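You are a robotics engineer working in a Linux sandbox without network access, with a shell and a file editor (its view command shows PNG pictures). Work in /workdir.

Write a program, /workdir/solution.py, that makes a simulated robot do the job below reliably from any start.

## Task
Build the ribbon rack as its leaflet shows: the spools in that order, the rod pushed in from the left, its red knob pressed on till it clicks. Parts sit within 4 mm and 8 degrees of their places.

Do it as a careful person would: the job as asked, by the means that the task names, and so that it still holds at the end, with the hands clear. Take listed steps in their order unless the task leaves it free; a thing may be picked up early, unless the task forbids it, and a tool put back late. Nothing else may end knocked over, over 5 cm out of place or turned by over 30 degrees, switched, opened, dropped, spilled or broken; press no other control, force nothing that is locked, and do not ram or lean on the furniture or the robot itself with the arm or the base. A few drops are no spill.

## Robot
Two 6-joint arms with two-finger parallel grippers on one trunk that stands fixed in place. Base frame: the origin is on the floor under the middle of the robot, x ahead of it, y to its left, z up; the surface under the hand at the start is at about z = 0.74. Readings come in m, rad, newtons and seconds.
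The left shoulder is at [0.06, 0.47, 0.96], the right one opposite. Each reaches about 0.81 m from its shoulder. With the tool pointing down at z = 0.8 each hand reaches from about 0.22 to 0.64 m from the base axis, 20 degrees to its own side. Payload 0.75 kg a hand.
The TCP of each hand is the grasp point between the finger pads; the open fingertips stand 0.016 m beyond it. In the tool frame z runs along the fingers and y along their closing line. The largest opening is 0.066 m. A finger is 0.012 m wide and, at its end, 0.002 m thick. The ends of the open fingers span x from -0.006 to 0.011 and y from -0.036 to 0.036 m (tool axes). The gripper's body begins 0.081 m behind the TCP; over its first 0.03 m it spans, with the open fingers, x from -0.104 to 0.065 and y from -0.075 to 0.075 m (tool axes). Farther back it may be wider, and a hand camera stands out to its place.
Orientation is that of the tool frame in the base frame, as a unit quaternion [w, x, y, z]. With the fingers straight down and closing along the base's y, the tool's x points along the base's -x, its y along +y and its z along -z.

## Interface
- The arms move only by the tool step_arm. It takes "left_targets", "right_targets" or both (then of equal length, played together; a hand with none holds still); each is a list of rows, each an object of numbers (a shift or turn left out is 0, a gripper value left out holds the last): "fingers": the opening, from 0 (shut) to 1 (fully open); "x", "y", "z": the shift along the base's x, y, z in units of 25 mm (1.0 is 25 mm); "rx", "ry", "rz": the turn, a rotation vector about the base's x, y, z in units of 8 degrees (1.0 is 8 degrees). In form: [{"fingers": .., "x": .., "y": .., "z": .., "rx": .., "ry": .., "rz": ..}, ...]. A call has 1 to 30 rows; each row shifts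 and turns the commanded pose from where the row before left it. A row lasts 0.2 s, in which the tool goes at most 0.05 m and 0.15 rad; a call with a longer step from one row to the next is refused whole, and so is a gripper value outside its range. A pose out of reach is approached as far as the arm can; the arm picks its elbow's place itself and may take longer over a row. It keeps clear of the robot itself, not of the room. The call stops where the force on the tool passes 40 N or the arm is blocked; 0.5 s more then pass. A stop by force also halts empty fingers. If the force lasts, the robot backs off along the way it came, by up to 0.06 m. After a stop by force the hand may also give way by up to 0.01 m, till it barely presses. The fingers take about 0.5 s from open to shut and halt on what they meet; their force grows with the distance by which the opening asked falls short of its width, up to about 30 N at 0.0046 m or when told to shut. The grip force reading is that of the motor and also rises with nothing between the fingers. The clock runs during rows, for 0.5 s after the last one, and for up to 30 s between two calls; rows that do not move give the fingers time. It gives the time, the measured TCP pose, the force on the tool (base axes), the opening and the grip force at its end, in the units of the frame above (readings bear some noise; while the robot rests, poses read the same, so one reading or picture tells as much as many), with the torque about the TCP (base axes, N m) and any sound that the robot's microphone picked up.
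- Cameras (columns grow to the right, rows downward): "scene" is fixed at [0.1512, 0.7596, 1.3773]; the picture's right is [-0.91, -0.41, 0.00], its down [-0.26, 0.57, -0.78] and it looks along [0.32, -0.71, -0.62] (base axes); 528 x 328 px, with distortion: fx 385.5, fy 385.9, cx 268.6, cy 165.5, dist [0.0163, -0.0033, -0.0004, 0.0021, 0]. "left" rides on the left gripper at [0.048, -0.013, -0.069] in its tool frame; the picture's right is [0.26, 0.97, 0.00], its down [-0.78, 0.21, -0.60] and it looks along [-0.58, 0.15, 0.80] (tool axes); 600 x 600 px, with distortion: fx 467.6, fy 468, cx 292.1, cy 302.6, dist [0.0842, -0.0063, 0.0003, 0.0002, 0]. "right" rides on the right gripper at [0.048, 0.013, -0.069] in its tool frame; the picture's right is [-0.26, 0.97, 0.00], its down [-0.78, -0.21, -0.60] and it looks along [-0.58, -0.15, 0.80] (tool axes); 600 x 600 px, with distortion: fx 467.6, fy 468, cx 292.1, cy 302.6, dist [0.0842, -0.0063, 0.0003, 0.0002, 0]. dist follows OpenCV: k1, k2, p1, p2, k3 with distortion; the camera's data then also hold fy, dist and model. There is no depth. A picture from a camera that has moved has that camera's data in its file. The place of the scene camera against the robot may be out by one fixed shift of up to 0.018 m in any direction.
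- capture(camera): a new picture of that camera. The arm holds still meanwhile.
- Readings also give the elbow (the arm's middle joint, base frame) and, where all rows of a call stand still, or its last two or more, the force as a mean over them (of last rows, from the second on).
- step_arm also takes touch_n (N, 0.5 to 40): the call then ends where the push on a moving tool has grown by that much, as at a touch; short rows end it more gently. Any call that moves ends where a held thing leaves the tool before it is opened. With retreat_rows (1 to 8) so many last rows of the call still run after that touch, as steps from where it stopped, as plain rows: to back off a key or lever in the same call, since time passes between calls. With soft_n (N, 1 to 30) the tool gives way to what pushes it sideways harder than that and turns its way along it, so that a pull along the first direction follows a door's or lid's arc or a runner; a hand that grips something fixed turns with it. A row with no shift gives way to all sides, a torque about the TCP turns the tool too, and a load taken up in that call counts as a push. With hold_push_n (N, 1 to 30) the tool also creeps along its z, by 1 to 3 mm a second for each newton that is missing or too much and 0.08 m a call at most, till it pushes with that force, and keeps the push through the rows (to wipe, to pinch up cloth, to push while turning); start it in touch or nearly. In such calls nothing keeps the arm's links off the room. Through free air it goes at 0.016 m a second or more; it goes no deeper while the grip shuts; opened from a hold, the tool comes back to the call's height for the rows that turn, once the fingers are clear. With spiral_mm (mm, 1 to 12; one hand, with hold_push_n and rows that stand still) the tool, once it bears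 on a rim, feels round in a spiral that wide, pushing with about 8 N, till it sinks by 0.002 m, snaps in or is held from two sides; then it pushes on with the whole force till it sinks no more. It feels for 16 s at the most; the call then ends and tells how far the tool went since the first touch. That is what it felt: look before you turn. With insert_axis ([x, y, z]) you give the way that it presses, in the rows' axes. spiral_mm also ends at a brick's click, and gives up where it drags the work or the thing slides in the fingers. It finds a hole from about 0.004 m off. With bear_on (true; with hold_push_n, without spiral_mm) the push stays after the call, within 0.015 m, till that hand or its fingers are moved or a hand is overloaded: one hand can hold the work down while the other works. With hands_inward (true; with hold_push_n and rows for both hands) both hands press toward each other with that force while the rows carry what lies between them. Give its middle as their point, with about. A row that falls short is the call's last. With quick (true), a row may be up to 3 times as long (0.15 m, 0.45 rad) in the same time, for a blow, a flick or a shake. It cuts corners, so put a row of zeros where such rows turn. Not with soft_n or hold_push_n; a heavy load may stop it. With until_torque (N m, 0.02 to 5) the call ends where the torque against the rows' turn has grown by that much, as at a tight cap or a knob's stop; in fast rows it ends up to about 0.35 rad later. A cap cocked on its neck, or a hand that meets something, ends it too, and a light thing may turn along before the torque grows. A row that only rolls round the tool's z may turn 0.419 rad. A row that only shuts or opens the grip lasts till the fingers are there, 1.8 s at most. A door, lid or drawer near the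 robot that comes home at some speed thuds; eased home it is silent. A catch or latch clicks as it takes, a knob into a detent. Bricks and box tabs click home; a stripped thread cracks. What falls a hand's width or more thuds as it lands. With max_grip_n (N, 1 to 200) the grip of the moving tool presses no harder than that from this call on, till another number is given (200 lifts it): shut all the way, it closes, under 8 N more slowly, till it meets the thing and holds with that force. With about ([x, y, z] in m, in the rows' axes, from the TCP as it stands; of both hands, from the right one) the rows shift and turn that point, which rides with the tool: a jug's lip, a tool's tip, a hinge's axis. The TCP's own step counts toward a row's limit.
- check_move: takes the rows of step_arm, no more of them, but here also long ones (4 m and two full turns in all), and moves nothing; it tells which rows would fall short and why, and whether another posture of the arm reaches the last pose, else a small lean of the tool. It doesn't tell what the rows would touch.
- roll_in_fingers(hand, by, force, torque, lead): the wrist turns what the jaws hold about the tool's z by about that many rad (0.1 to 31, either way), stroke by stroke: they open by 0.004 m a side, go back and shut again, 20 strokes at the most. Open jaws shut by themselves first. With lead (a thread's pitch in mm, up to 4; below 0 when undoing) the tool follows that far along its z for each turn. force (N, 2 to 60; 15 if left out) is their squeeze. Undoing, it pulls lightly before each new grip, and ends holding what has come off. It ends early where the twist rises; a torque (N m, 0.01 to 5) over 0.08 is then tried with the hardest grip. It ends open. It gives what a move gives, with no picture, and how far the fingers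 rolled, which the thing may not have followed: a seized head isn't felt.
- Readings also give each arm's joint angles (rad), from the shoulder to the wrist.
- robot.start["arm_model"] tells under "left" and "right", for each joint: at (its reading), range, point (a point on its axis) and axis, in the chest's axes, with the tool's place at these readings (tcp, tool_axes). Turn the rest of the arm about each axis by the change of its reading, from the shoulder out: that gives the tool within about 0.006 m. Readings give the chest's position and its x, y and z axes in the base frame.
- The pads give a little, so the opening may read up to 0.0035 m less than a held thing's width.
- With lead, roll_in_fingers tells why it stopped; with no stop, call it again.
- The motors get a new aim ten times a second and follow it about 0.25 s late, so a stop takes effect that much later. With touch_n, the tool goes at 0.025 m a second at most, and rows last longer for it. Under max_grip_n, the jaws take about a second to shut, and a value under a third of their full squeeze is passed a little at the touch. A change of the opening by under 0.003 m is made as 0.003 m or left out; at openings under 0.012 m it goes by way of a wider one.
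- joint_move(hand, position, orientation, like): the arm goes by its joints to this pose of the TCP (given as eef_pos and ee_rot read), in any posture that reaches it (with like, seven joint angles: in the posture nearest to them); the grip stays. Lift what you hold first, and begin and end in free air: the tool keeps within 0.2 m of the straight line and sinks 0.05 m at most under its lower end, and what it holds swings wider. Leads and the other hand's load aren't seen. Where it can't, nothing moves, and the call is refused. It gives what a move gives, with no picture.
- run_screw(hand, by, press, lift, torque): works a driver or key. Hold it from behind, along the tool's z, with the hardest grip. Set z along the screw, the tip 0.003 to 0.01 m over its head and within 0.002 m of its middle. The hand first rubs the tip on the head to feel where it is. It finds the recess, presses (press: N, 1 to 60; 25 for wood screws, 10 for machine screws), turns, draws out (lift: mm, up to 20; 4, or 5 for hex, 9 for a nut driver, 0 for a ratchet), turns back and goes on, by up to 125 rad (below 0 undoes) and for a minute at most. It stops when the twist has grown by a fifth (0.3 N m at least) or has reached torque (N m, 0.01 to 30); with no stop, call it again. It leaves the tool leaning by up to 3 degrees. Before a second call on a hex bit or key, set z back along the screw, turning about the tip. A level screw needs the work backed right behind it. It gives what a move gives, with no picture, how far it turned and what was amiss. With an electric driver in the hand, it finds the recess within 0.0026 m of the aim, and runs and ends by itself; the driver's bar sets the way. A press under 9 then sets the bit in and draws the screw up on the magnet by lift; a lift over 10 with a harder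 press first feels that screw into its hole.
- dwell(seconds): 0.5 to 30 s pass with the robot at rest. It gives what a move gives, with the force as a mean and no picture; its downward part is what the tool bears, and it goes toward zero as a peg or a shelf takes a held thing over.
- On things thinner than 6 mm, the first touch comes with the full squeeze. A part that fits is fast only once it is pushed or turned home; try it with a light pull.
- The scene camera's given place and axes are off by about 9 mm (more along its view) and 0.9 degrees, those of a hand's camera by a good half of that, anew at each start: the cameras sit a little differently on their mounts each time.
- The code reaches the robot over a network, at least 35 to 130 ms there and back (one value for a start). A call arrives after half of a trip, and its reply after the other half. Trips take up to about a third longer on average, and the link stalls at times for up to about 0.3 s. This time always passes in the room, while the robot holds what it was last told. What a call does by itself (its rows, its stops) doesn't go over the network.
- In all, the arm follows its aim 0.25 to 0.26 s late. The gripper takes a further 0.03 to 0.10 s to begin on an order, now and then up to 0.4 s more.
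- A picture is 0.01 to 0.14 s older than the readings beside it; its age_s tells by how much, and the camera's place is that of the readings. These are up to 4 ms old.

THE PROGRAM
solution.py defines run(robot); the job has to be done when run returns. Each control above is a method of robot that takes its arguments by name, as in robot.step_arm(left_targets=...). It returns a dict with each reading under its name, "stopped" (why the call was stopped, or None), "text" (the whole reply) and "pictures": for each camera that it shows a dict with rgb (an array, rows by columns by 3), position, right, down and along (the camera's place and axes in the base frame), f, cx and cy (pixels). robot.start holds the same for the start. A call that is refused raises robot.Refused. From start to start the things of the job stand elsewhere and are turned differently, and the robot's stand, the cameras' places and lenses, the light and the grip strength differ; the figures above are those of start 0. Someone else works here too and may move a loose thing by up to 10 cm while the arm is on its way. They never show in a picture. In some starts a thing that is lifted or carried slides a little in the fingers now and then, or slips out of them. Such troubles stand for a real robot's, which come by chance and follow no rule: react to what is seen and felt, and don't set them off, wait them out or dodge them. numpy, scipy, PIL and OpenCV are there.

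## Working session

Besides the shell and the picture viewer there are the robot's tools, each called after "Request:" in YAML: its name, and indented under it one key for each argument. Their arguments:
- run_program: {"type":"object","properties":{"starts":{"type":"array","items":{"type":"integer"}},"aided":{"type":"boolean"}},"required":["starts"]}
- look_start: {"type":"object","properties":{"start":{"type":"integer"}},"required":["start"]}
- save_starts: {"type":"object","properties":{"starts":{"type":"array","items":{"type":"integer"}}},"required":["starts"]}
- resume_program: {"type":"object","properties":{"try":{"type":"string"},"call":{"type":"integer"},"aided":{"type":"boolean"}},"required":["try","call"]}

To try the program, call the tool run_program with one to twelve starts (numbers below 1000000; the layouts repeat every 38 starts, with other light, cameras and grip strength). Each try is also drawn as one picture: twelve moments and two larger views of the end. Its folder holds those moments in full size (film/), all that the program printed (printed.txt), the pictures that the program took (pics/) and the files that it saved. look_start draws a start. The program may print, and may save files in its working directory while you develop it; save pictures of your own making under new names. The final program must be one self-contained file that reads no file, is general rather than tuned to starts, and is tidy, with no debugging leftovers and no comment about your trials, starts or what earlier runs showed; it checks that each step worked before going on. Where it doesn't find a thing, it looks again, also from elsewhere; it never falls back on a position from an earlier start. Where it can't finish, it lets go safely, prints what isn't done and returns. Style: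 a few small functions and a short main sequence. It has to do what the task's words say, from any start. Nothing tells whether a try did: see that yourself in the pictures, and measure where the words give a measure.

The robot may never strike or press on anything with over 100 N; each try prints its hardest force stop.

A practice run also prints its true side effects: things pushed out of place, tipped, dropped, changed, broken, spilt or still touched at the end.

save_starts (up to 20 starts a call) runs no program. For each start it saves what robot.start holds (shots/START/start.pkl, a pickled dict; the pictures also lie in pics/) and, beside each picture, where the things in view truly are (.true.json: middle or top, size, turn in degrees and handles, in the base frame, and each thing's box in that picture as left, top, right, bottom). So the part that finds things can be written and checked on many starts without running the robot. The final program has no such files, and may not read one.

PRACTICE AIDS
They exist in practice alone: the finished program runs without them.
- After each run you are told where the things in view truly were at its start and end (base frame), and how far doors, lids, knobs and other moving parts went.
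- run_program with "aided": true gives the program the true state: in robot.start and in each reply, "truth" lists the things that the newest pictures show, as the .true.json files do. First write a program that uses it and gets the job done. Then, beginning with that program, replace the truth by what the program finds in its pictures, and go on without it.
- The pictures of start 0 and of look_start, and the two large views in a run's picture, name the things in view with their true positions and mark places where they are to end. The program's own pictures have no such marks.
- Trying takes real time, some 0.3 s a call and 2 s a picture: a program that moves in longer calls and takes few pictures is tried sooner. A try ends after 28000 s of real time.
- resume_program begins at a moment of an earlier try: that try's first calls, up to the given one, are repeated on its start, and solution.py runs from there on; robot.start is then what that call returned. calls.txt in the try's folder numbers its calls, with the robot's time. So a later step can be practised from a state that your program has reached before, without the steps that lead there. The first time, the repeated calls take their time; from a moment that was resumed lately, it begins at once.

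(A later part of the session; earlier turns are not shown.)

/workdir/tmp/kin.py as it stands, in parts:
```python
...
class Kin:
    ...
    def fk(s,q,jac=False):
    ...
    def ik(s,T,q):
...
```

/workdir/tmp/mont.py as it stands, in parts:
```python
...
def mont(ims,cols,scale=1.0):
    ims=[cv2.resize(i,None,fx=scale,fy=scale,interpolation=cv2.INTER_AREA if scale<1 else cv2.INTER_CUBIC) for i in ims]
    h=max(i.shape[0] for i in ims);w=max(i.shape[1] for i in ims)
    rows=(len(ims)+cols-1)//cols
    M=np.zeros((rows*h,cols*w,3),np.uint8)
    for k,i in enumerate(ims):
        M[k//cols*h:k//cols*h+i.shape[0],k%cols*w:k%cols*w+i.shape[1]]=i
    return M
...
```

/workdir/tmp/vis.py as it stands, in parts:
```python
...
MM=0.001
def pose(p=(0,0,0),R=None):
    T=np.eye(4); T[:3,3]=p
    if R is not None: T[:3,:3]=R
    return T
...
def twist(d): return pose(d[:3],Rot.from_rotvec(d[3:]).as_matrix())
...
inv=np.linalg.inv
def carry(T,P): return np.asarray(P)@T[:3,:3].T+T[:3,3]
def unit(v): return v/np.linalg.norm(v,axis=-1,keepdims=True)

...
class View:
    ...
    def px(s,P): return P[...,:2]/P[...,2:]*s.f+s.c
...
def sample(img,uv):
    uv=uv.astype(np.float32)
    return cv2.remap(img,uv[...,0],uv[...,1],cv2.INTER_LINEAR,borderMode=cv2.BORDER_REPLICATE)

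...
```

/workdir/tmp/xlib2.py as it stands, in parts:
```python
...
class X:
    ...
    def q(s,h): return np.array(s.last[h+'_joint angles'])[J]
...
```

View /workdir/tmp/a.png

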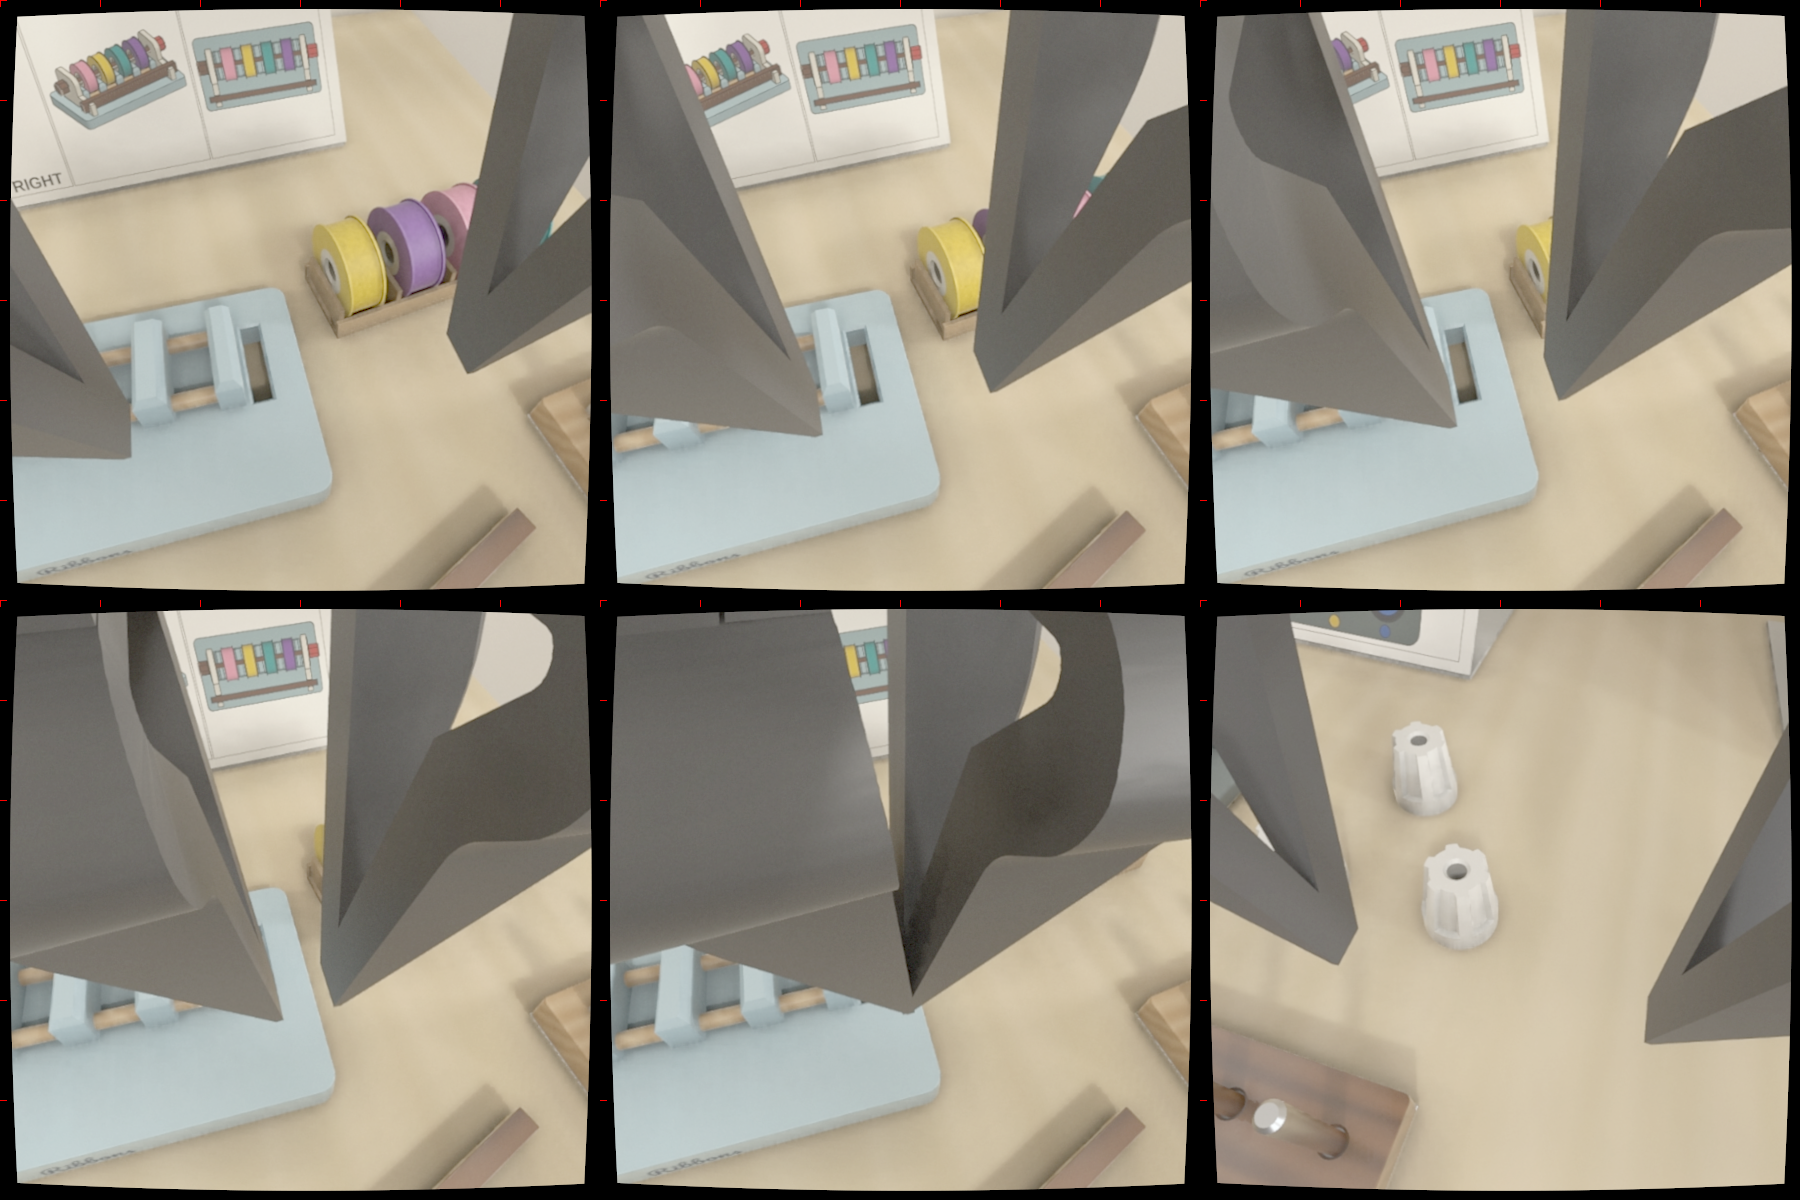

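```bash
cd /workdir/tmp; cat > fingfit.py <<'E'
import pickle
from vis import *; from mont import mont
from scipy.optimize import least_squares
np.set_printoptions(precision=2,suppress=True,linewidth=200)
def quatR(q): return Rot.from_quat([q[1],q[2],q[3],q[0]]).as_matrix()
L=pickle.load(open('/workdir/runs/007_start8/log.pkl','rb'))
print(L[0][2]['pictures']['left']['position'],L[0][2]['pictures']['left']['right'],L[0][2]['pictures']['left'].keys())
V=[]
for i in range(12):
    e=L[i]; h=e[1]; v=View(e[2]['pictures'][h]); v.h=h; v.op=e[3][h+'_opening']*1e3
    v.M=inv(pose(e[3][h+'_eef_pos'],quatR(e[3][h+'_ee_rot'])))@v.T; V.append(v)
print(V[0].M,V[1].M)
names='x0 x1 t X0 X1 yi yo g'.split()
def verts(p,op,sg):
    x0,x1,t,X0,X1,yi,yo,g=p
    return np.array([(x0,0,16),(x1,0,16),(x1,t,16),(x0,t,16),(X0,yi,-34),(X1,yi,-34),(X1,yo,-34),(X0,yo,-34)])*[1,sg,1]+[0,sg*(op/2+g),0]
def cam(v,x): return v.M@twist(x[8:14] if v.h=='left' else x[14:20])
def proj(v,x,sg): return v.px(carry(inv(cam(v,x)),verts(x[:8],v.op,sg)*MM))
x=np.r_[-5,6,2,-17,18,0,14,0, np.array([0.63,-3.62,-3.89])*MM,np.radians([.04,.44,-.26]),np.array([.74,-2.25,3.82])*MM,np.radians([.45,.15,-.08])]
x00=x.copy()
for rd,sgm in enumerate((12,12,8,8,5,3,3,2,2)):
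    obs=[]
    for v in V:
        if v.op<15: continue
        for sg in (-1,1):
            u=proj(v,x,sg); hull=cv2.convexHull(u.astype(np.float32),returnPoints=False).ravel()
            for a,b in zip(hull,np.roll(hull,1)):
                if a>=4 and b>=4: continue
                n=unit((u[b]-u[a])[::-1]*[1,-1]); n*=np.sign(n@(u[a]-u.mean(0)))
                ln=np.linalg.norm(u[b]-u[a])
                for t in np.arange(4,ln-3,5)/ln:
                    c=u[a]+t*(u[b]-u[a])
                    if c.min()<25 or c.max()>575: continue
                    s=np.linspace(-3,3,61)*sgm; pr=sample(v.log,(c+s[:,None]*n)[None])[0].mean(1)
                    g=np.gradient(cv2.GaussianBlur(pr[:,None],(0,0),10/sgm)[:,0]); k=g.argmax()
                    obs.append((v,sg,a,b,c+s[k]*n))
    def res(x):
        cache={}; r=[]
        for v,sg,a,b,c in obs:
            if (id(v),sg) not in cache: cache[id(v),sg]=proj(v,x,sg)
            u=cache[id(v),sg]; d=unit(u[b]-u[a]); r.append(d[0]*(c-u[a])[1]-d[1]*(c-u[a])[0])
        return np.r_[r,(x-x00)/np.r_[[5]*8,np.tile([.001]*3+[.004]*3,2)]]
    s=least_squares(res,x,loss='soft_l1',f_scale=1,x_scale='jac'); x=s.x
    print(dict(zip(names,x[:8].round(2))),x[8:].reshape(2,6)*[1e3,1e3,1e3,57.3,57.3,57.3],np.median(np.abs(s.fun)))
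ims=[]
for i in (1,5,7,9,0,6):
    v=V[i]; im=(255*(v.rgb[...,::-1]/255.)**0.45).astype(np.uint8).copy()
    for sg in (-1,1): cv2.polylines(im,[np.round(cv2.convexHull(proj(v,x,sg).astype(np.float32))).astype(int)],True,(0,0,255))
    ims.append(im)
cv2.imwrite('a.png',mont(ims,3,0.8))
E
python3 fingfit.py
```

```text
[0.28 0.29 0.93] [-0.25  0.97  0.02] dict_keys(['position', 'right', 'down', 'along', 'f', 'cx', 'cy', 'fy', 'dist', 'model', 'age_s', 'rgb'])
[[-0.26  0.78 -0.58  0.05]
 [-0.97 -0.21  0.15 -0.01]
 [ 0.    0.6   0.8  -0.07]
 [ 0.    0.    0.    1.  ]] [[ 0.26  0.78 -0.58  0.05]
 [-0.97  0.21 -0.15  0.01]
 [ 0.    0.6   0.8  -0.07]
 [ 0.    0.    0.    1.  ]]
{'x0': np.float64(-1.94), 'x1': np.float64(7.88), 't': np.float64(4.87), 'X0': np.float64(-12.22), 'X1': np.float64(23.89), 'yi': np.float64(1.66), 'yo': np.float64(8.07), 'g': np.float64(0.9)} [[ 1.21 -4.33 -5.87  0.19  1.27 -1.12]
 [-1.05 -1.36  0.63  1.91  1.93  0.71]] 1.9802176736359343
{'x0': np.float64(-0.86), 'x1': np.float64(9.23), 't': np.float64(2.65), 'X0': np.float64(-17.49), 'X1': np.float64(20.28), 'yi': np.float64(4.77), 'yo': np.float64(21.47), 'g': np.float64(0.09)} [[ 2.61 -3.59 -4.59  0.02  0.51 -0.16]
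 [ 2.32 -2.04  3.    0.52 -0.14 -0.18]] 0.690573901795382
{'x0': np.float64(-0.57), 'x1': np.float64(9.69), 't': np.float64(1.6), 'X0': np.float64(-17.16), 'X1': np.float64(20.06), 'yi': np.float64(4.64), 'yo': np.float64(22.67), 'g': np.float64(0.17)} [[ 2.68 -3.52 -5.01  0.03  0.44 -0.18]
 [ 2.34 -2.03  2.61  0.52 -0.13 -0.18]] 0.6277196563657679
{'x0': np.float64(-0.65), 'x1': np.float64(9.69), 't': np.float64(1.43), 'X0': np.float64(-17.36), 'X1': np.float64(19.98), 'yi': np.float64(4.69), 'yo': np.float64(22.84), 'g': np.float64(0.14)} [[ 2.68 -3.5  -4.83  0.03  0.45 -0.16]
 [ 2.25 -2.03  2.78  0.51 -0.08 -0.19]] 0.7121038112017004
{'x0': np.float64(-0.53), 'x1': np.float64(9.76), 't': np.float64(1.3), 'X0': np.float64(-17.4), 'X1': np.float64(19.84), 'yi': np.float64(4.7), 'yo': np.float64(23.08), 'g': np.float64(0.15)} [[ 2.73 -3.5  -4.94  0.06  0.42 -0.15]
 [ 2.22 -2.09  2.72  0.49 -0.06 -0.22]] 0.47764325053711865
{'x0': np.float64(-0.5), 'x1': np.float64(9.76), 't': np.float64(1.28), 'X0': np.float64(-17.44), 'X1': np.float64(19.84), 'yi': np.float64(4.72), 'yo': np.float64(23.08), 'g': np.float64(0.12)} [[ 2.77 -3.54 -4.88  0.03  0.4  -0.15]
 [ 2.23 -2.02  2.87  0.51 -0.07 -0.21]] 0.4104404945585296
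{'x0': np.float64(-0.49), 'x1': np.float64(9.77), 't': np.float64(1.29), 'X0': np.float64(-17.47), 'X1': np.float64(19.84), 'yi': np.float64(4.73), 'yo': np.float64(23.11), 'g': np.float64(0.11)} [[ 2.78 -3.53 -4.89  0.03  0.4  -0.15]
 [ 2.22 -2.01  2.9   0.5  -0.06 -0.22]] 0.3217357933999381
{'x0': np.float64(-0.48), 'x1': np.float64(9.76), 't': np.float64(1.3), 'X0': np.float64(-17.52), 'X1': np.float64(19.81), 'yi': np.float64(4.75), 'yo': np.float64(23.17), 'g': np.float64(0.11)} [[ 2.8  -3.54 -4.9   0.02  0.39 -0.15]
 [ 2.19 -2.    2.92  0.51 -0.04 -0.22]] 0.4009251688329667
{'x0': np.float64(-0.49), 'x1': np.float64(9.75), 't': np.float64(1.32), 'X0': np.float64(-17.51), 'X1': np.float64(19.81), 'yi': np.float64(4.74), 'yo': np.float64(23.16), 'g': np.float64(0.11)} [[ 2.8  -3.54 -4.89  0.03  0.4  -0.15]
 [ 2.18 -2.    2.92  0.51 -0.04 -0.22]] 0.40115846770866437
```

View /workdir/tmp/a.png

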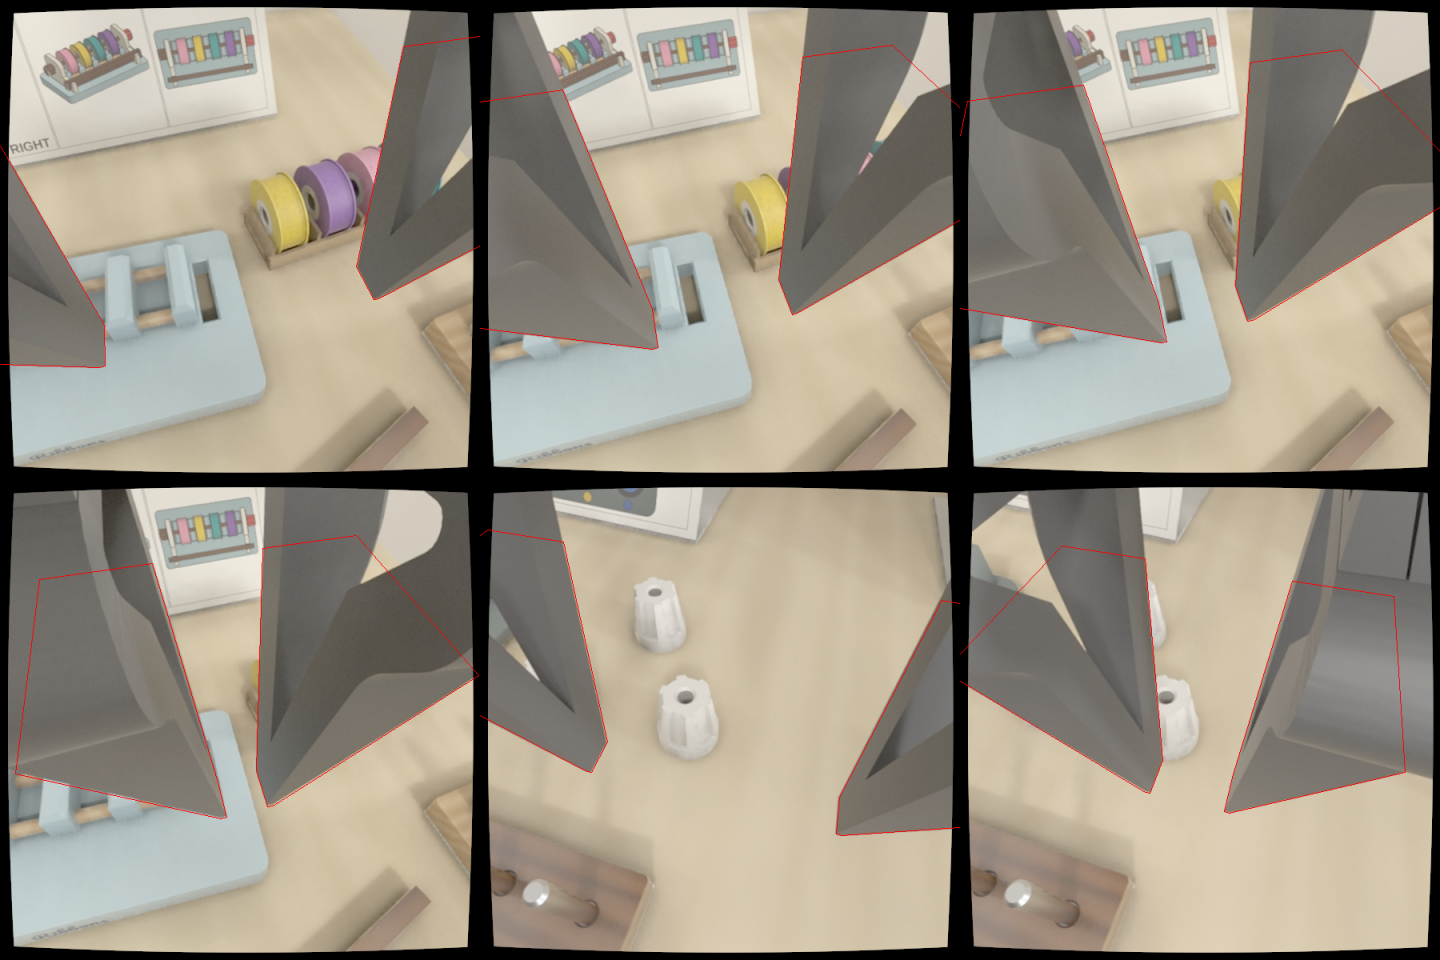

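```bash
cd /workdir/tmp; cat > chk.py <<'E'
import pickle,json,glob
from vis import *; from mont import mont
from kin import *
np.set_printoptions(precision=4,suppress=True,linewidth=200)
def quatR(q): return Rot.from_quat([q[1],q[2],q[3],q[0]]).as_matrix()
ims=[]; other={}
for s in range(38):
    st=pickle.load(open(f'/workdir/shots/{s}/start.pkl','rb'))
    p=st['pictures']['right']; v=View(p); M=inv(pose(st['right_eef_pos'],quatR(st['right_ee_rot'])))@v.T
    if s%6==0: print(s,st['chest position'],st['chest axes'][0],st['arm_model']['right']['point'][1],p['position'],p['right'],M[:3,3],st['right_opening'],st['left_eef_pos'])
    ims.append(v.rgb[...,::-1])
    for f in glob.glob(f'/workdir/shots/{s}/pics/*.true.json'):
        T=json.load(open(f))['things']; b=[t for t in T if t['name']=='ribbon rack base']
        for t in T:
            if b and t['name'] in('spool pin','cone holder','pin holder'): other.setdefault(t['name'],set()).add((round(t['centre'][1]-b[0]['centre'][1],2),round(t['centre'][0],2),tuple(t['size']),t['foot_top_z'][1]))
for k,v in other.items(): print(k,sorted(v)[:5])
cv2.imwrite('a.png',mont(ims[:24],6,0.45))
# stiffness
st=pickle.load(open('/workdir/runs/006_start8/start.pkl','rb')); Mv=pickle.load(open('/workdir/runs/006_start8/moves.pkl','rb'))
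k=Kin(st,'right'); lag=[];tau=[]
for m in Mv:
    if m['h']!='right' or m['bad']: continue
    r=m['r']; q=np.array(r['right_joint angles'])[J]
    u,e=k.ik(pose(m['p'],m['R']),q); Jm=k.fk(q,True)[1]
    lag.append(u-q); tau.append(Jm.T@np.r_[r['right_force'],r['right_ft_torque']])
lag=np.array(lag);tau=np.array(tau); print(len(lag))
for j in range(6): print(j,np.polyfit(lag[:,j],tau[:,j],1),np.corrcoef(lag[:,j],tau[:,j])[0,1],np.percentile(lag[:,j],[5,25,50,75,95])*1e3)
E
python3 chk.py
```

```text
0 [0.0001, -0.0, 0.96] [1.0, 0.0, 0.0] [0.06, -0.47, 0.0] [ 0.3204 -0.1862  1.0845] [ 0.2526  0.9675 -0.0175] [ 0.0474  0.0123 -0.07  ] 0.0661 [0.3344, 0.1146, 1.0364]
6 [0.0001, -0.0002, 0.96] [1.0, 0.0, 0.0] [0.06, -0.47, 0.0] [ 0.3578 -0.3811  1.0638] [ 0.2524  0.9676 -0.0082] [ 0.0481  0.0126 -0.07  ] 0.0661 [0.3498, 0.0452, 1.0009]
12 [-0.0, -0.0001, 0.9601] [1.0, 0.0, 0.0] [0.06, -0.47, 0.0] [ 0.3291 -0.1664  1.0673] [ 0.2511  0.9678 -0.0186] [ 0.0483  0.0125 -0.07  ] 0.066 [0.3636, 0.2059, 1.0323]
18 [-0.0002, -0.0, 0.9599] [1.0, 0.0, 0.0] [0.06, -0.47, 0.0] [ 0.3006 -0.2177  1.0809] [ 0.2529  0.9675 -0.0127] [ 0.0481  0.0127 -0.0698] 0.066 [0.3506, 0.0313, 0.9538]
24 [-0.0001, 0.0001, 0.9601] [1.0, 0.0, 0.0] [0.06, -0.47, 0.0] [ 0.3517 -0.27    1.0735] [ 0.2515  0.9678 -0.013 ] [ 0.0481  0.0132 -0.0701] 0.066 [0.2847, 0.0517, 1.0466]
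30 [0.0, 0.0001, 0.9599] [1.0, 0.0, 0.0] [0.06, -0.47, 0.0] [ 0.2685 -0.1468  1.1251] [ 0.2544  0.9669 -0.0162] [ 0.0476  0.0131 -0.0697] 0.0659 [0.2852, 0.0496, 1.0629]
36 [0.0002, 0.0001, 0.9599] [1.0, 0.0, 0.0] [0.06, -0.47, 0.0] [ 0.3947 -0.288   1.0808] [ 0.2522  0.9676 -0.0144] [ 0.048   0.0131 -0.0703] 0.0659 [0.2782, 0.0805, 1.082]
spool pin [(0.4, 0.28, (0.008, 0.008, 0.075), 0.819), (0.4, 0.34, (0.008, 0.008, 0.075), 0.819), (0.4, 0.39, (0.008, 0.008, 0.075), 0.819), (0.4, 0.43, (0.008, 0.008, 0.075), 0.819), (0.43, 0.28, (0.008, 0.008, 0.075), 0.819)]
cone holder [(0.39, 0.4, (0.037, 0.037, 0.04), 0.78), (0.39, 0.45, (0.037, 0.037, 0.04), 0.78), (0.39, 0.49, (0.037, 0.037, 0.04), 0.78), (0.44, 0.47, (0.037, 0.037, 0.04), 0.78), (0.44, 0.52, (0.037, 0.037, 0.04), 0.78)]
pin holder [(0.43, 0.34, (0.12, 0.044, 0.022), 0.762), (0.43, 0.39, (0.12, 0.044, 0.022), 0.762), (0.44, 0.34, (0.12, 0.044, 0.022), 0.762), (0.44, 0.39, (0.12, 0.044, 0.022), 0.762)]
87
0 [-22.4439  -0.0208] -0.2826749515879207 [-8.625  -4.4447  0.3752  1.3749  6.8614]
1 [-6.9121  0.3516] -0.09569823479643624 [-14.9154  -8.7909  -0.4905   9.76    15.1193]
2 [-149.645    -1.8108] -0.7595413130490734 [-27.71   -22.273  -12.1996  -6.6102   2.8792]
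3 [1.0545 0.0086] 0.04642455733134194 [-14.691    9.6661  11.5824  13.4348  14.6622]
4 [29.9195  0.0576] 0.22862487005346524 [-20.0228   0.1393   2.5494   5.3104   9.2002]
5 [-4.6484 -0.0352] -0.553480326168738 [-17.6098 -14.6021  -8.8627  -3.9343   7.4991]
```

View /workdir/tmp/a.png

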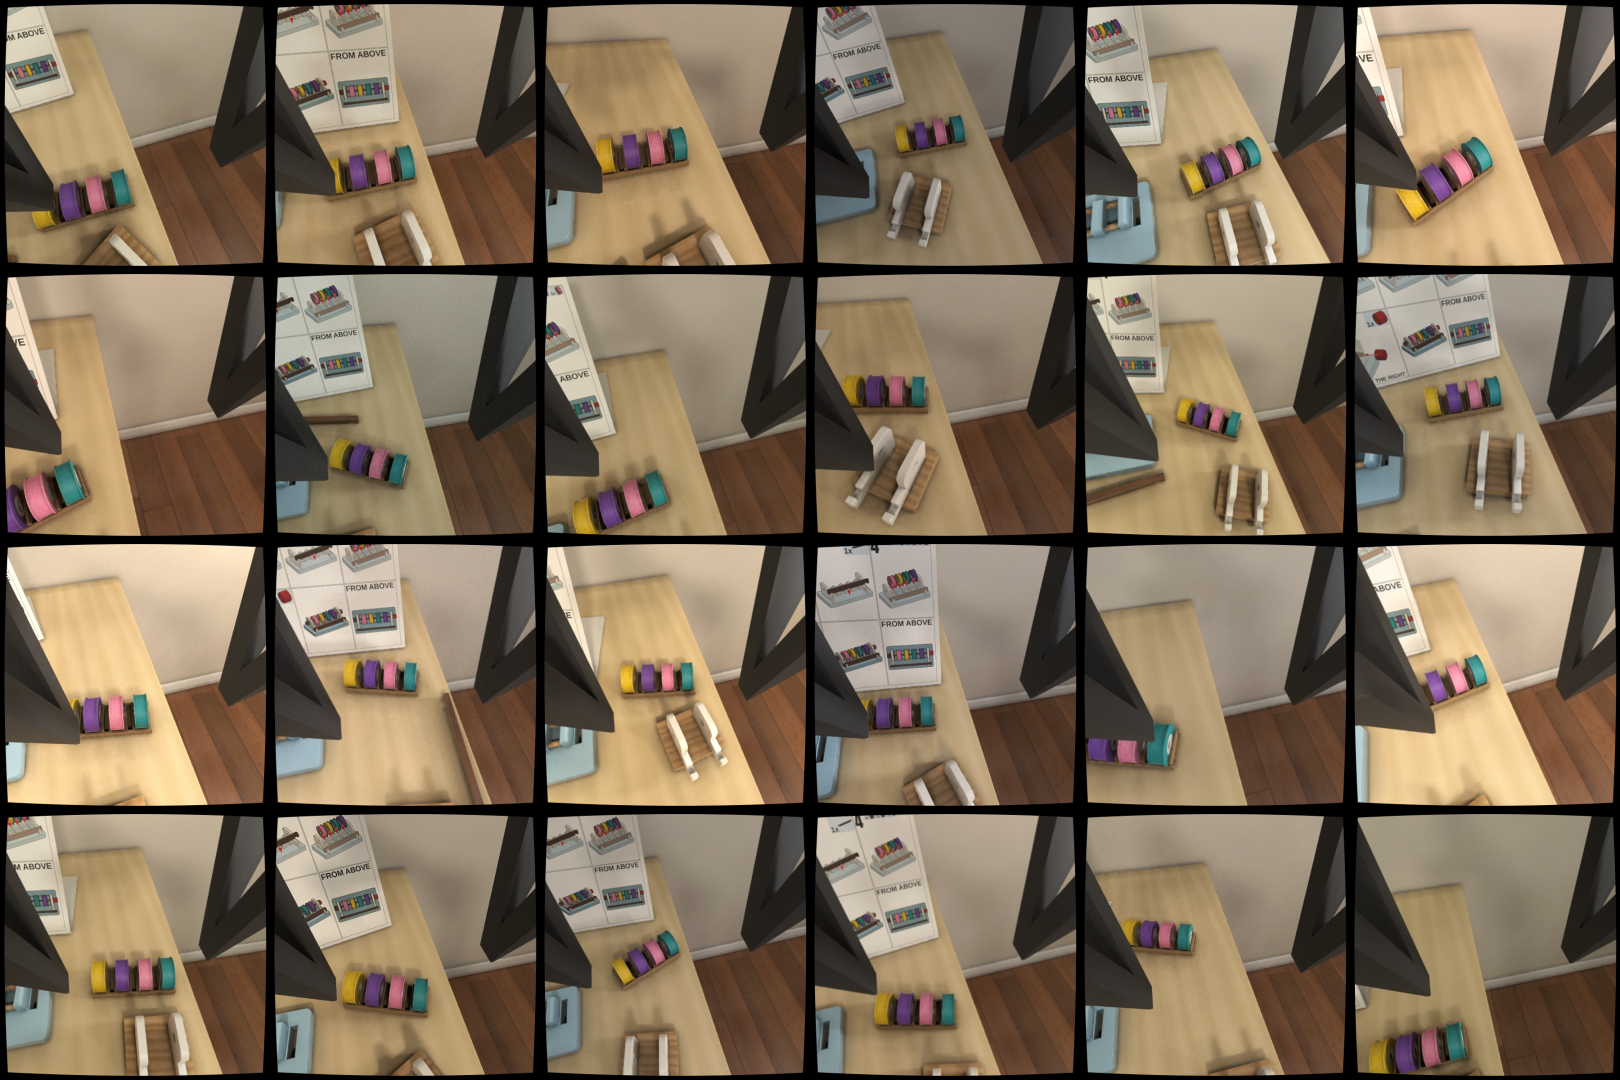

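```bash
cd /workdir; cat > tmp/k2.py <<'E'
import numpy as np
from scipy.spatial.transform import Rotation as Rot
UPPER,BEND,FORE,HANDL=0.3059,0.1958,0.3,0.1997
SH={'left':np.array([0.06,0.47,0.96]),'right':np.array([0.06,-0.47,0.96])}
def Rz(a): c,s=np.cos(a),np.sin(a); return np.array([[c,-s,0],[s,c,0],[0,0,1]])
def Ry(a): c,s=np.cos(a),np.sin(a); return np.array([[c,0,s],[0,1,0],[-s,0,c]])
def fk(h,q,jac=False):
    A=Rz(q[0]); B=A@Ry(q[1]+q[2]); C=B@Rz(q[3]); R=C@Ry(q[4])@Rz(q[5])
    e=SH[h]+UPPER*(A@Ry(q[1]+BEND))[:,2]; w=e+FORE*B[:,2]
    T=np.eye(4); T[:3,:3]=R; T[:3,3]=w+HANDL*R[:,2]
    if not jac: return T
    ax=np.array([A[:,2],A[:,1],A[:,1],B[:,2],C[:,1],R[:,2]]); pt=np.array([SH[h],SH[h],e,w,w,w])
    return T,np.c_[np.cross(ax,T[:3,3]-pt),ax].T
def ik(h,T):
    d=T[:3,3]-HANDL*T[:3,2]-SH[h]; r=np.linalg.norm(d)
    c=(r*r-UPPER**2-FORE**2)/(2*UPPER*FORE)
    if abs(c)>1: return None
    b=np.arccos(c); q1=np.arctan2(d[1],d[0])
    q2=np.arctan2(np.hypot(d[0],d[1]),d[2])-np.arctan2(FORE*np.sin(b),UPPER+FORE*c)-BEND; q3=b+BEND
    W=(Rz(q1)@Ry(q2+q3)).T@T[:3,:3]
    return np.array([q1,q2,q3,np.arctan2(W[1,2],W[0,2]),np.arccos(W[2,2]),np.arctan2(W[2,1],-W[2,0])])
def quatR(q): return Rot.from_quat([q[1],q[2],q[3],q[0]]).as_matrix()
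def Rquat(R): return np.roll(Rot.from_matrix(R).as_quat(),1)
def rpose(r,h):
    T=np.eye(4); T[:3,:3]=quatR(r[h+'_ee_rot']); T[:3,3]=r[h+'_eef_pos']; return T
def row(A,B):
    return dict(zip('x y z rx ry rz'.split(),map(float,np.r_[(B[:3,3]-A[:3,3])/0.025,Rot.from_matrix(B[:3,:3]@A[:3,:3].T).as_rotvec()/np.radians(8)])))
E
cat tmp/k2.py - > solution.py <<'E'
import pickle
np.set_printoptions(precision=2,suppress=True,linewidth=200)
def run(robot):
    log=[]; rng=np.random.default_rng(0); J=[0,1,3,4,5,6]
    for h,sg in (('right',1),('left',-1)):
        def P(x,y,z,yaw,tilt):
            T=np.eye(4); T[:3,3]=(x,y*sg,z); T[:3,:3]=Rz(np.radians(yaw*sg))@Ry(np.pi-np.radians(tilt)); return T
        T=P(0.35,-0.2,0.9,0,0)
        if h=='right':
            r=robot.step_arm(left_targets=[dict(y=1.5)]*6)
        else:
            r=robot.joint_move(hand='right',position=[0.3,-0.42,1.0],orientation=[0,0,1,0])
        r=robot.joint_move(hand=h,position=list(T[:3,3]),orientation=list(Rquat(T[:3,:3])))
        print(r['text']); u=ik(h,T)
        print('ik-read',(ik(h,rpose(r,h))-np.array(r[h+'_joint angles'])[J])*1e3,'lag',(u-ik(h,rpose(r,h)))*1e3)
        def go(v,tag):
            nonlocal u
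            n=int(np.ceil(np.abs(v-u).max()/0.06)); Ts=[fk(h,u+(v-u)*k/n) for k in range(n+1)]
            r=robot.step_arm(**{h+'_targets':[row(a,b) for a,b in zip(Ts,Ts[1:])]+[{},{},{}]})
            q=ik(h,rpose(r,h)); tau=fk(h,q,True)[1].T@np.r_[r[h+'_force'],r[h+'_ft_torque']]
            log.append((h,tag,u,v,q,tau,np.array(r[h+'_joint angles'])[J]))
            print(h,tag,np.sign(v-u).astype(int),'lag',(v-q)*1e3,'tau',tau,r['clock'],r['stopped'],'reach' in r['text']); u=v
        for T in (P(0.35,-0.2,0.88,0,0),P(0.5,-0.05,0.88,0,30),P(0.3,0.0,0.88,60,20),P(0.5,-0.25,0.88,0,10),P(0.3,-0.33,0.88,-20,0)):
            v=ik(h,T); go(v,'far')
            for s in (1,-1,1): go(v+s*0.03*np.array([1,1,-1,1,1,1]),'step')
            go(u-0.012*np.array([1,1,-1,1,1,1]),'small')
        if h=='right':
            c=robot.check_move(right_targets=[row(fk(h,u),P(0.2,-0.1,0.78,0,30)),row(P(0.2,-0.1,0.78,0,30),P(0.22,-0.1,0.76,0,0))]); print(c.keys(),c['text'])
    pickle.dump(log,open('fr.pkl','wb'))
E
```

```text
(no output)
```

Request:
run_program:
  starts: [3,12]
  aided: true

```text
start 3: the program ran to its end; ended at 100 s after 55 calls; force stops 0; side effects: none; picture: runs/008_start3/film.png
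truly, at the start (base frame, m): end plate middle [0.421, -0.157, 0.779], turned -118.0 degrees; end plate middle [0.398, -0.2, 0.779], turned -118.0 degrees; measuring bar middle [0.289, -0.074, 0.749], turned -91.0 degrees; ribbon spool middle [0.547, -0.248, 0.771], turned 178.0 degrees; ribbon spool middle [0.55, -0.176, 0.771], turned 178.0 degrees; ribbon spool middle [0.546, -0.284, 0.771], turned 178.0 degrees; ribbon spool middle [0.549, -0.212, 0.771], turned 178.0 degrees; ribbon rod middle [0.333, 0.172, 0.748], turned 86.0 degrees; rod knob middle [0.397, 0.179, 0.751], turned -178.0 degrees; slotted holder middle [0.426, -0.187, 0.75], turned -118.0 degrees; ribbon rack base middle [0.493, -0.005, 0.762], turned -90.0 degrees; card reel holder middle [0.548, -0.23, 0.751], turned -92.0 degrees; spool pin middle [0.385, 0.39, 0.781], turned 0.0 degrees; ribbon rack leaflet middle [0.732, 0.03, 0.873], turned -82.0 degrees; spool pin middle [0.385, 0.43, 0.781], turned 0.0 degrees; cone holder middle [0.495, 0.385, 0.76], turned 0.0 degrees
truly, at the end (base frame, m): end plate middle [0.398, -0.2, 0.779], turned -118.0 degrees; measuring bar middle [0.289, -0.074, 0.749], turned -91.0 degrees; ribbon spool middle [0.547, -0.248, 0.771], turned 178.0 degrees; ribbon spool middle [0.55, -0.176, 0.771], turned 178.0 degrees; ribbon spool middle [0.546, -0.284, 0.771], turned 178.0 degrees; ribbon spool middle [0.549, -0.212, 0.771], turned 178.0 degrees; ribbon rod middle [0.333, 0.172, 0.748], turned 86.0 degrees; rod knob middle [0.397, 0.179, 0.751], turned -178.0 degrees; cone holder middle [0.495, 0.385, 0.76], turned 0.0 degrees; cone holder middle [0.57, 0.435, 0.76], turned 0.0 degrees; slotted holder middle [0.426, -0.187, 0.75], turned -118.0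 degrees; guide bar middle [0.383, 0.66, 0.746], turned -90.0 degrees; card reel holder middle [0.548, -0.23, 0.751], turned -92.0 degrees; thread stand base middle [0.52, 0.66, 0.762], turned -90.0 degrees; ribbon rack base middle [0.493, -0.005, 0.762], turned -90.0 degrees
11  1.33  3.68 -0.48  2.65 -0.1 ] 66.0 None False
left step [-1 -1  1 -1 -1 -1] lag [ -1.33 -35.39  -4.53   8.33  -1.57  -8.24] tau [-1.19 -0.09 -3.23  0.21 -2.64  0.04] 67.6 None False
left step [ 1  1 -1  1  1  1] lag [  0.27  -7.83 -25.58   0.68   5.69   8.12] tau [ 0.94  1.15  3.26 -0.5   2.32 -0.14] 69.2 None False
left small [-1 -1  1 -1 -1 -1] lag [ -3.28 -19.63 -13.87  -0.11   6.45   0.71] tau [-0.23 -1.47 -2.58  0.52 -1.55  0.11] 70.5 None False
left far [-1 -1  1 -1 -1  1] lag [ -5.77 -33.77   2.28  -0.19 -11.04   3.94] tau [-0.07 -0.05 -2.89 -0.02 -1.8  -0.03] 75.1 None False
left step [ 1  1 -1  1  1  1] lag [  3.06  -2.87 -27.7   -0.36   8.12   9.86] tau [-0.47  0.48  2.56 -0.3   1.5  -0.12] 76.5 None False
left step [-1 -1  1 -1 -1 -1] lag [ -5.37 -32.38  -6.07   0.06  -2.48  -9.69] tau [ 0.44 -0.05 -2.67  0.22 -1.64  0.1 ] 78.1 None False
left step [ 1  1 -1  1  1  1] lag [ -0.12  -8.04 -23.45   6.24   4.01  -0.86] tau [ 0.57  0.4   2.6   0.04  1.55 -0.09] 79.7 None False
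left small [-1 -1  1 -1 -1 -1] lag [ -6.97 -19.58 -12.14  -0.62   2.67 -11.57] tau [ 0.43  0.03 -0.92  0.3  -0.54  0.15] 81.1 None False
left far [ 1 -1 -1  1  1 -1] lag [  0.41 -30.71 -10.75   1.6    0.74   1.37] tau [-0.74  1.25  0.29 -0.29 -0.35 -0.05] 84.3 None False
left step [ 1  1 -1  1  1  1] lag [ -1.29 -13.72  -8.4    6.    -2.59  -2.35] tau [ 0.06  1.02  3.06 -0.26  1.74 -0.11] 85.7 None False
left step [-1 -1  1 -1 -1 -1] lag [ -6.74 -34.12   2.57  -6.59  -6.91  -8.27] tau [-0.22 -0.02 -2.56  0.11 -1.72  0.09] 87.3 None False
left step [ 1  1 -1  1  1  1] lag [ -0.39 -11.94 -11.25   6.57   0.98   0.53] tau [ 0.12  0.99  3.12 -0.23  1.78 -0.09] 88.9 None False
left small [-1 -1  1 -1 -1 -1] lag [ -5.2  -22.61  -1.17  -1.83  -2.14  -3.49] tau [ 0.07 -0.33  0.11  0.18  0.28  0.12] 90.3 None False
left far [-1 -1  1 -1 -1 -1] lag [ -0.72 -21.04   0.94  -5.93  -2.22   3.57] tau [ 0.05 -0.18 -2.24  0.21 -1.22  0.09] 94.1 None False
left step [ 1  1 -1  1  1  1] lag [  7.29  -4.94 -15.9    0.05   0.73   8.06] tau [-0.14  0.55  2.4  -0.35  1.11 -0.15] 95.5 None False
left step [-1 -1  1 -1 -1 -1] lag [  1.92 -20.5    5.93   1.44  -6.75   3.23] tau [ 0.14 -0.18 -2.16  0.16 -1.17  0.09] 97.1 None False
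left step [ 1  1 -1  1  1  1] lag [  6.04  -3.79 -15.55  -1.5    0.79   9.72] tau [-0.11  0.52  2.32 -0.23  1.12 -0.11] 98.7 None False
left small [-1 -1  1 -1 -1 -1] lag [ -5.45 -14.54  -3.31  -3.27  -3.66   2.25] tau [ 0.2  -0.03 -0.95  0.24 -0.48  0.06] 100.1 None False

start 12: the program ran to its end; ended at 101 s after 55 calls; force stops 0; side effects: none; picture: runs/008_start12/film.png
truly, at the start (base frame, m): end plate middle [0.309, -0.103, 0.779], turned -87.0 degrees; end plate middle [0.312, -0.151, 0.779], turned -87.0 degrees; measuring bar middle [0.299, 0.072, 0.749], turned -86.0 degrees; ribbon spool middle [0.487, -0.16, 0.771], turned 170.0 degrees; ribbon spool middle [0.499, -0.089, 0.771], turned 170.0 degrees; ribbon spool middle [0.48, -0.195, 0.771], turned 170.0 degrees; ribbon spool middle [0.493, -0.124, 0.771], turned 170.0 degrees; ribbon rod middle [0.312, 0.31, 0.748], turned 102.0 degrees; rod knob middle [0.509, 0.271, 0.751], turned 171.0 degrees; slotted holder middle [0.329, -0.126, 0.75], turned -87.0 degrees; card reel holder middle [0.49, -0.142, 0.751], turned -100.0 degrees; ribbon rack base middle [0.493, 0.095, 0.762], turned -90.0 degrees; spool pin middle [0.385, 0.49, 0.781], turned 0.0 degrees; spool pin middle [0.385, 0.53, 0.781], turned 0.0 degrees; cone holder middle [0.495, 0.485, 0.76], turned 0.0 degrees; pin holder middle [0.385, 0.53, 0.751], turned -90.0 degrees
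truly, at the end (base frame, m): end plate middle [0.309, -0.103, 0.779], turned -87.0 degrees; end plate middle [0.312, -0.151, 0.779], turned -87.0 degrees; measuring bar middle [0.299, 0.072, 0.749], turned -86.0 degrees; ribbon spool middle [0.487, -0.16, 0.771], turned 170.0 degrees; ribbon spool middle [0.499, -0.089, 0.771], turned 170.0 degrees; ribbon spool middle [0.48, -0.195, 0.771], turned 170.0 degrees; ribbon spool middle [0.493, -0.124, 0.771], turned 170.0 degrees; ribbon rod middle [0.312, 0.31, 0.748], turned 102.0 degrees; rod knob middle [0.509, 0.271, 0.751], turned 171.0 degrees; spool pin middle [0.385, 0.49, 0.781], turned 0.0 degrees; spool pin middle [0.385, 0.53, 0.781], turned 0.0 degrees; pin holder middle [0.385, 0.53, 0.751], turned -90.0 degrees; spool pin middle [0.385, 0.57, 0.781], turned 0.0 degrees; cone holder middle [0.495, 0.485, 0.76], turned 0.0 degrees; cone holder middle [0.49, 0.565, 0.76], turned 0.0 degrees; square post middle [0.299, 0.625, 0.746], turned 89.0 degrees
6  0.32  2.44 -0.23  2.01 -0.12] 66.8 None False
left step [-1 -1  1 -1 -1 -1] lag [  0.07 -43.6    4.58  -0.85  -9.55  -6.59] tau [-0.67  0.35 -2.71  0.35 -2.4   0.13] 68.5 None False
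left step [ 1  1 -1  1  1  1] lag [ -1.78  -7.5  -21.62   4.98   2.69   6.64] tau [ 1.32  0.89  3.07 -0.37  2.31 -0.14] 70.1 None False
left small [-1 -1  1 -1 -1 -1] lag [ -3.56 -20.13  -7.97   0.66  -8.7   -4.75] tau [-0.02  0.53  0.8   0.02  0.47  0.13] 71.5 None False
left far [-1 -1  1 -1 -1  1] lag [ -3.18 -32.15  -5.14  -4.11  -1.9    6.34] tau [ 0.1   0.42 -1.52 -0.01 -1.18 -0.07] 76.1 None False
left step [ 1  1 -1  1  1  1] lag [  2.91  -5.6  -21.84  -1.66   6.65  10.37] tau [ 0.6   0.12  2.27 -0.06  1.42 -0.13] 77.5 None False
left step [-1 -1  1 -1 -1 -1] lag [  0.11 -33.68  -2.53  -7.96  -5.45  -3.74] tau [-0.18  0.26 -2.56  0.13 -1.68  0.16] 79.2 None False
left step [ 1  1 -1  1  1  1] lag [  2.12  -7.51 -13.45   3.85  -5.11   5.14] tau [ 0.31  0.42  2.46 -0.12  1.49 -0.14] 80.8 None False
left small [-1 -1  1 -1 -1 -1] lag [ -3.94 -20.01  -0.87  -3.44  -6.81  -4.49] tau [-0.23 -0.35 -0.87  0.07 -0.42  0.11] 82.2 None False
left far [ 1 -1 -1  1  1 -1] lag [  0.12 -31.61 -11.29  -0.79  -1.22  -5.77] tau [-0.15  1.84  1.61 -0.12  0.4   0.05] 85.4 None False
left step [ 1  1 -1  1  1  1] lag [  4.06  -9.71 -13.16  -2.55   0.37  13.34] tau [ 0.18  0.24  2.4  -0.21  1.59 -0.12] 86.8 None False
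left step [-1 -1  1 -1 -1 -1] lag [ -3.63 -36.23   4.35  -2.34  -9.04  -9.38] tau [ 0.07  0.42 -2.2   0.25 -1.62  0.15] 88.5 None False
left step [ 1  1 -1  1  1  1] lag [  2.62  -6.91 -18.01   2.79   2.99   7.58] tau [ 0.17  0.33  2.51 -0.2   1.61 -0.11] 90.1 None False
left small [-1 -1  1 -1 -1 -1] lag [ -3.15 -20.03  -2.28  -7.1   -4.01  -1.07] tau [-0.21 -0.67 -1.87  0.21 -1.02  0.15] 91.5 None False
left far [-1 -1  1 -1 -1 -1] lag [ -3.88 -20.17  -0.53  -2.52  -1.85  -5.64] tau [-0.24 -0.07 -1.85  0.09 -1.05  0.16] 95.3 None False
left step [ 1  1 -1  1  1  1] lag [  5.29  -6.   -11.97  -3.03   0.95  11.85] tau [-0.02  0.48  1.91 -0.2   0.86 -0.09] 96.7 None False
left step [-1 -1  1 -1 -1 -1] lag [ -4.91 -18.46  -1.5   -1.95  -1.4   -7.49] tau [ 0.29  0.03 -1.93  0.34 -1.16  0.15] 98.3 None False
left step [ 1  1 -1  1  1  1] lag [  1.09  -3.58 -14.72   3.92   3.66  -0.49] tau [-0.11  0.21  1.69 -0.3   0.87 -0.13] 100.0 None False
left small [-1 -1  1 -1 -1 -1] lag [ -6.93 -15.73  -2.62   1.93  -2.08  -8.64] tau [ 0.2   0.17 -1.46  0.16 -1.    0.05] 101.4 None False
```

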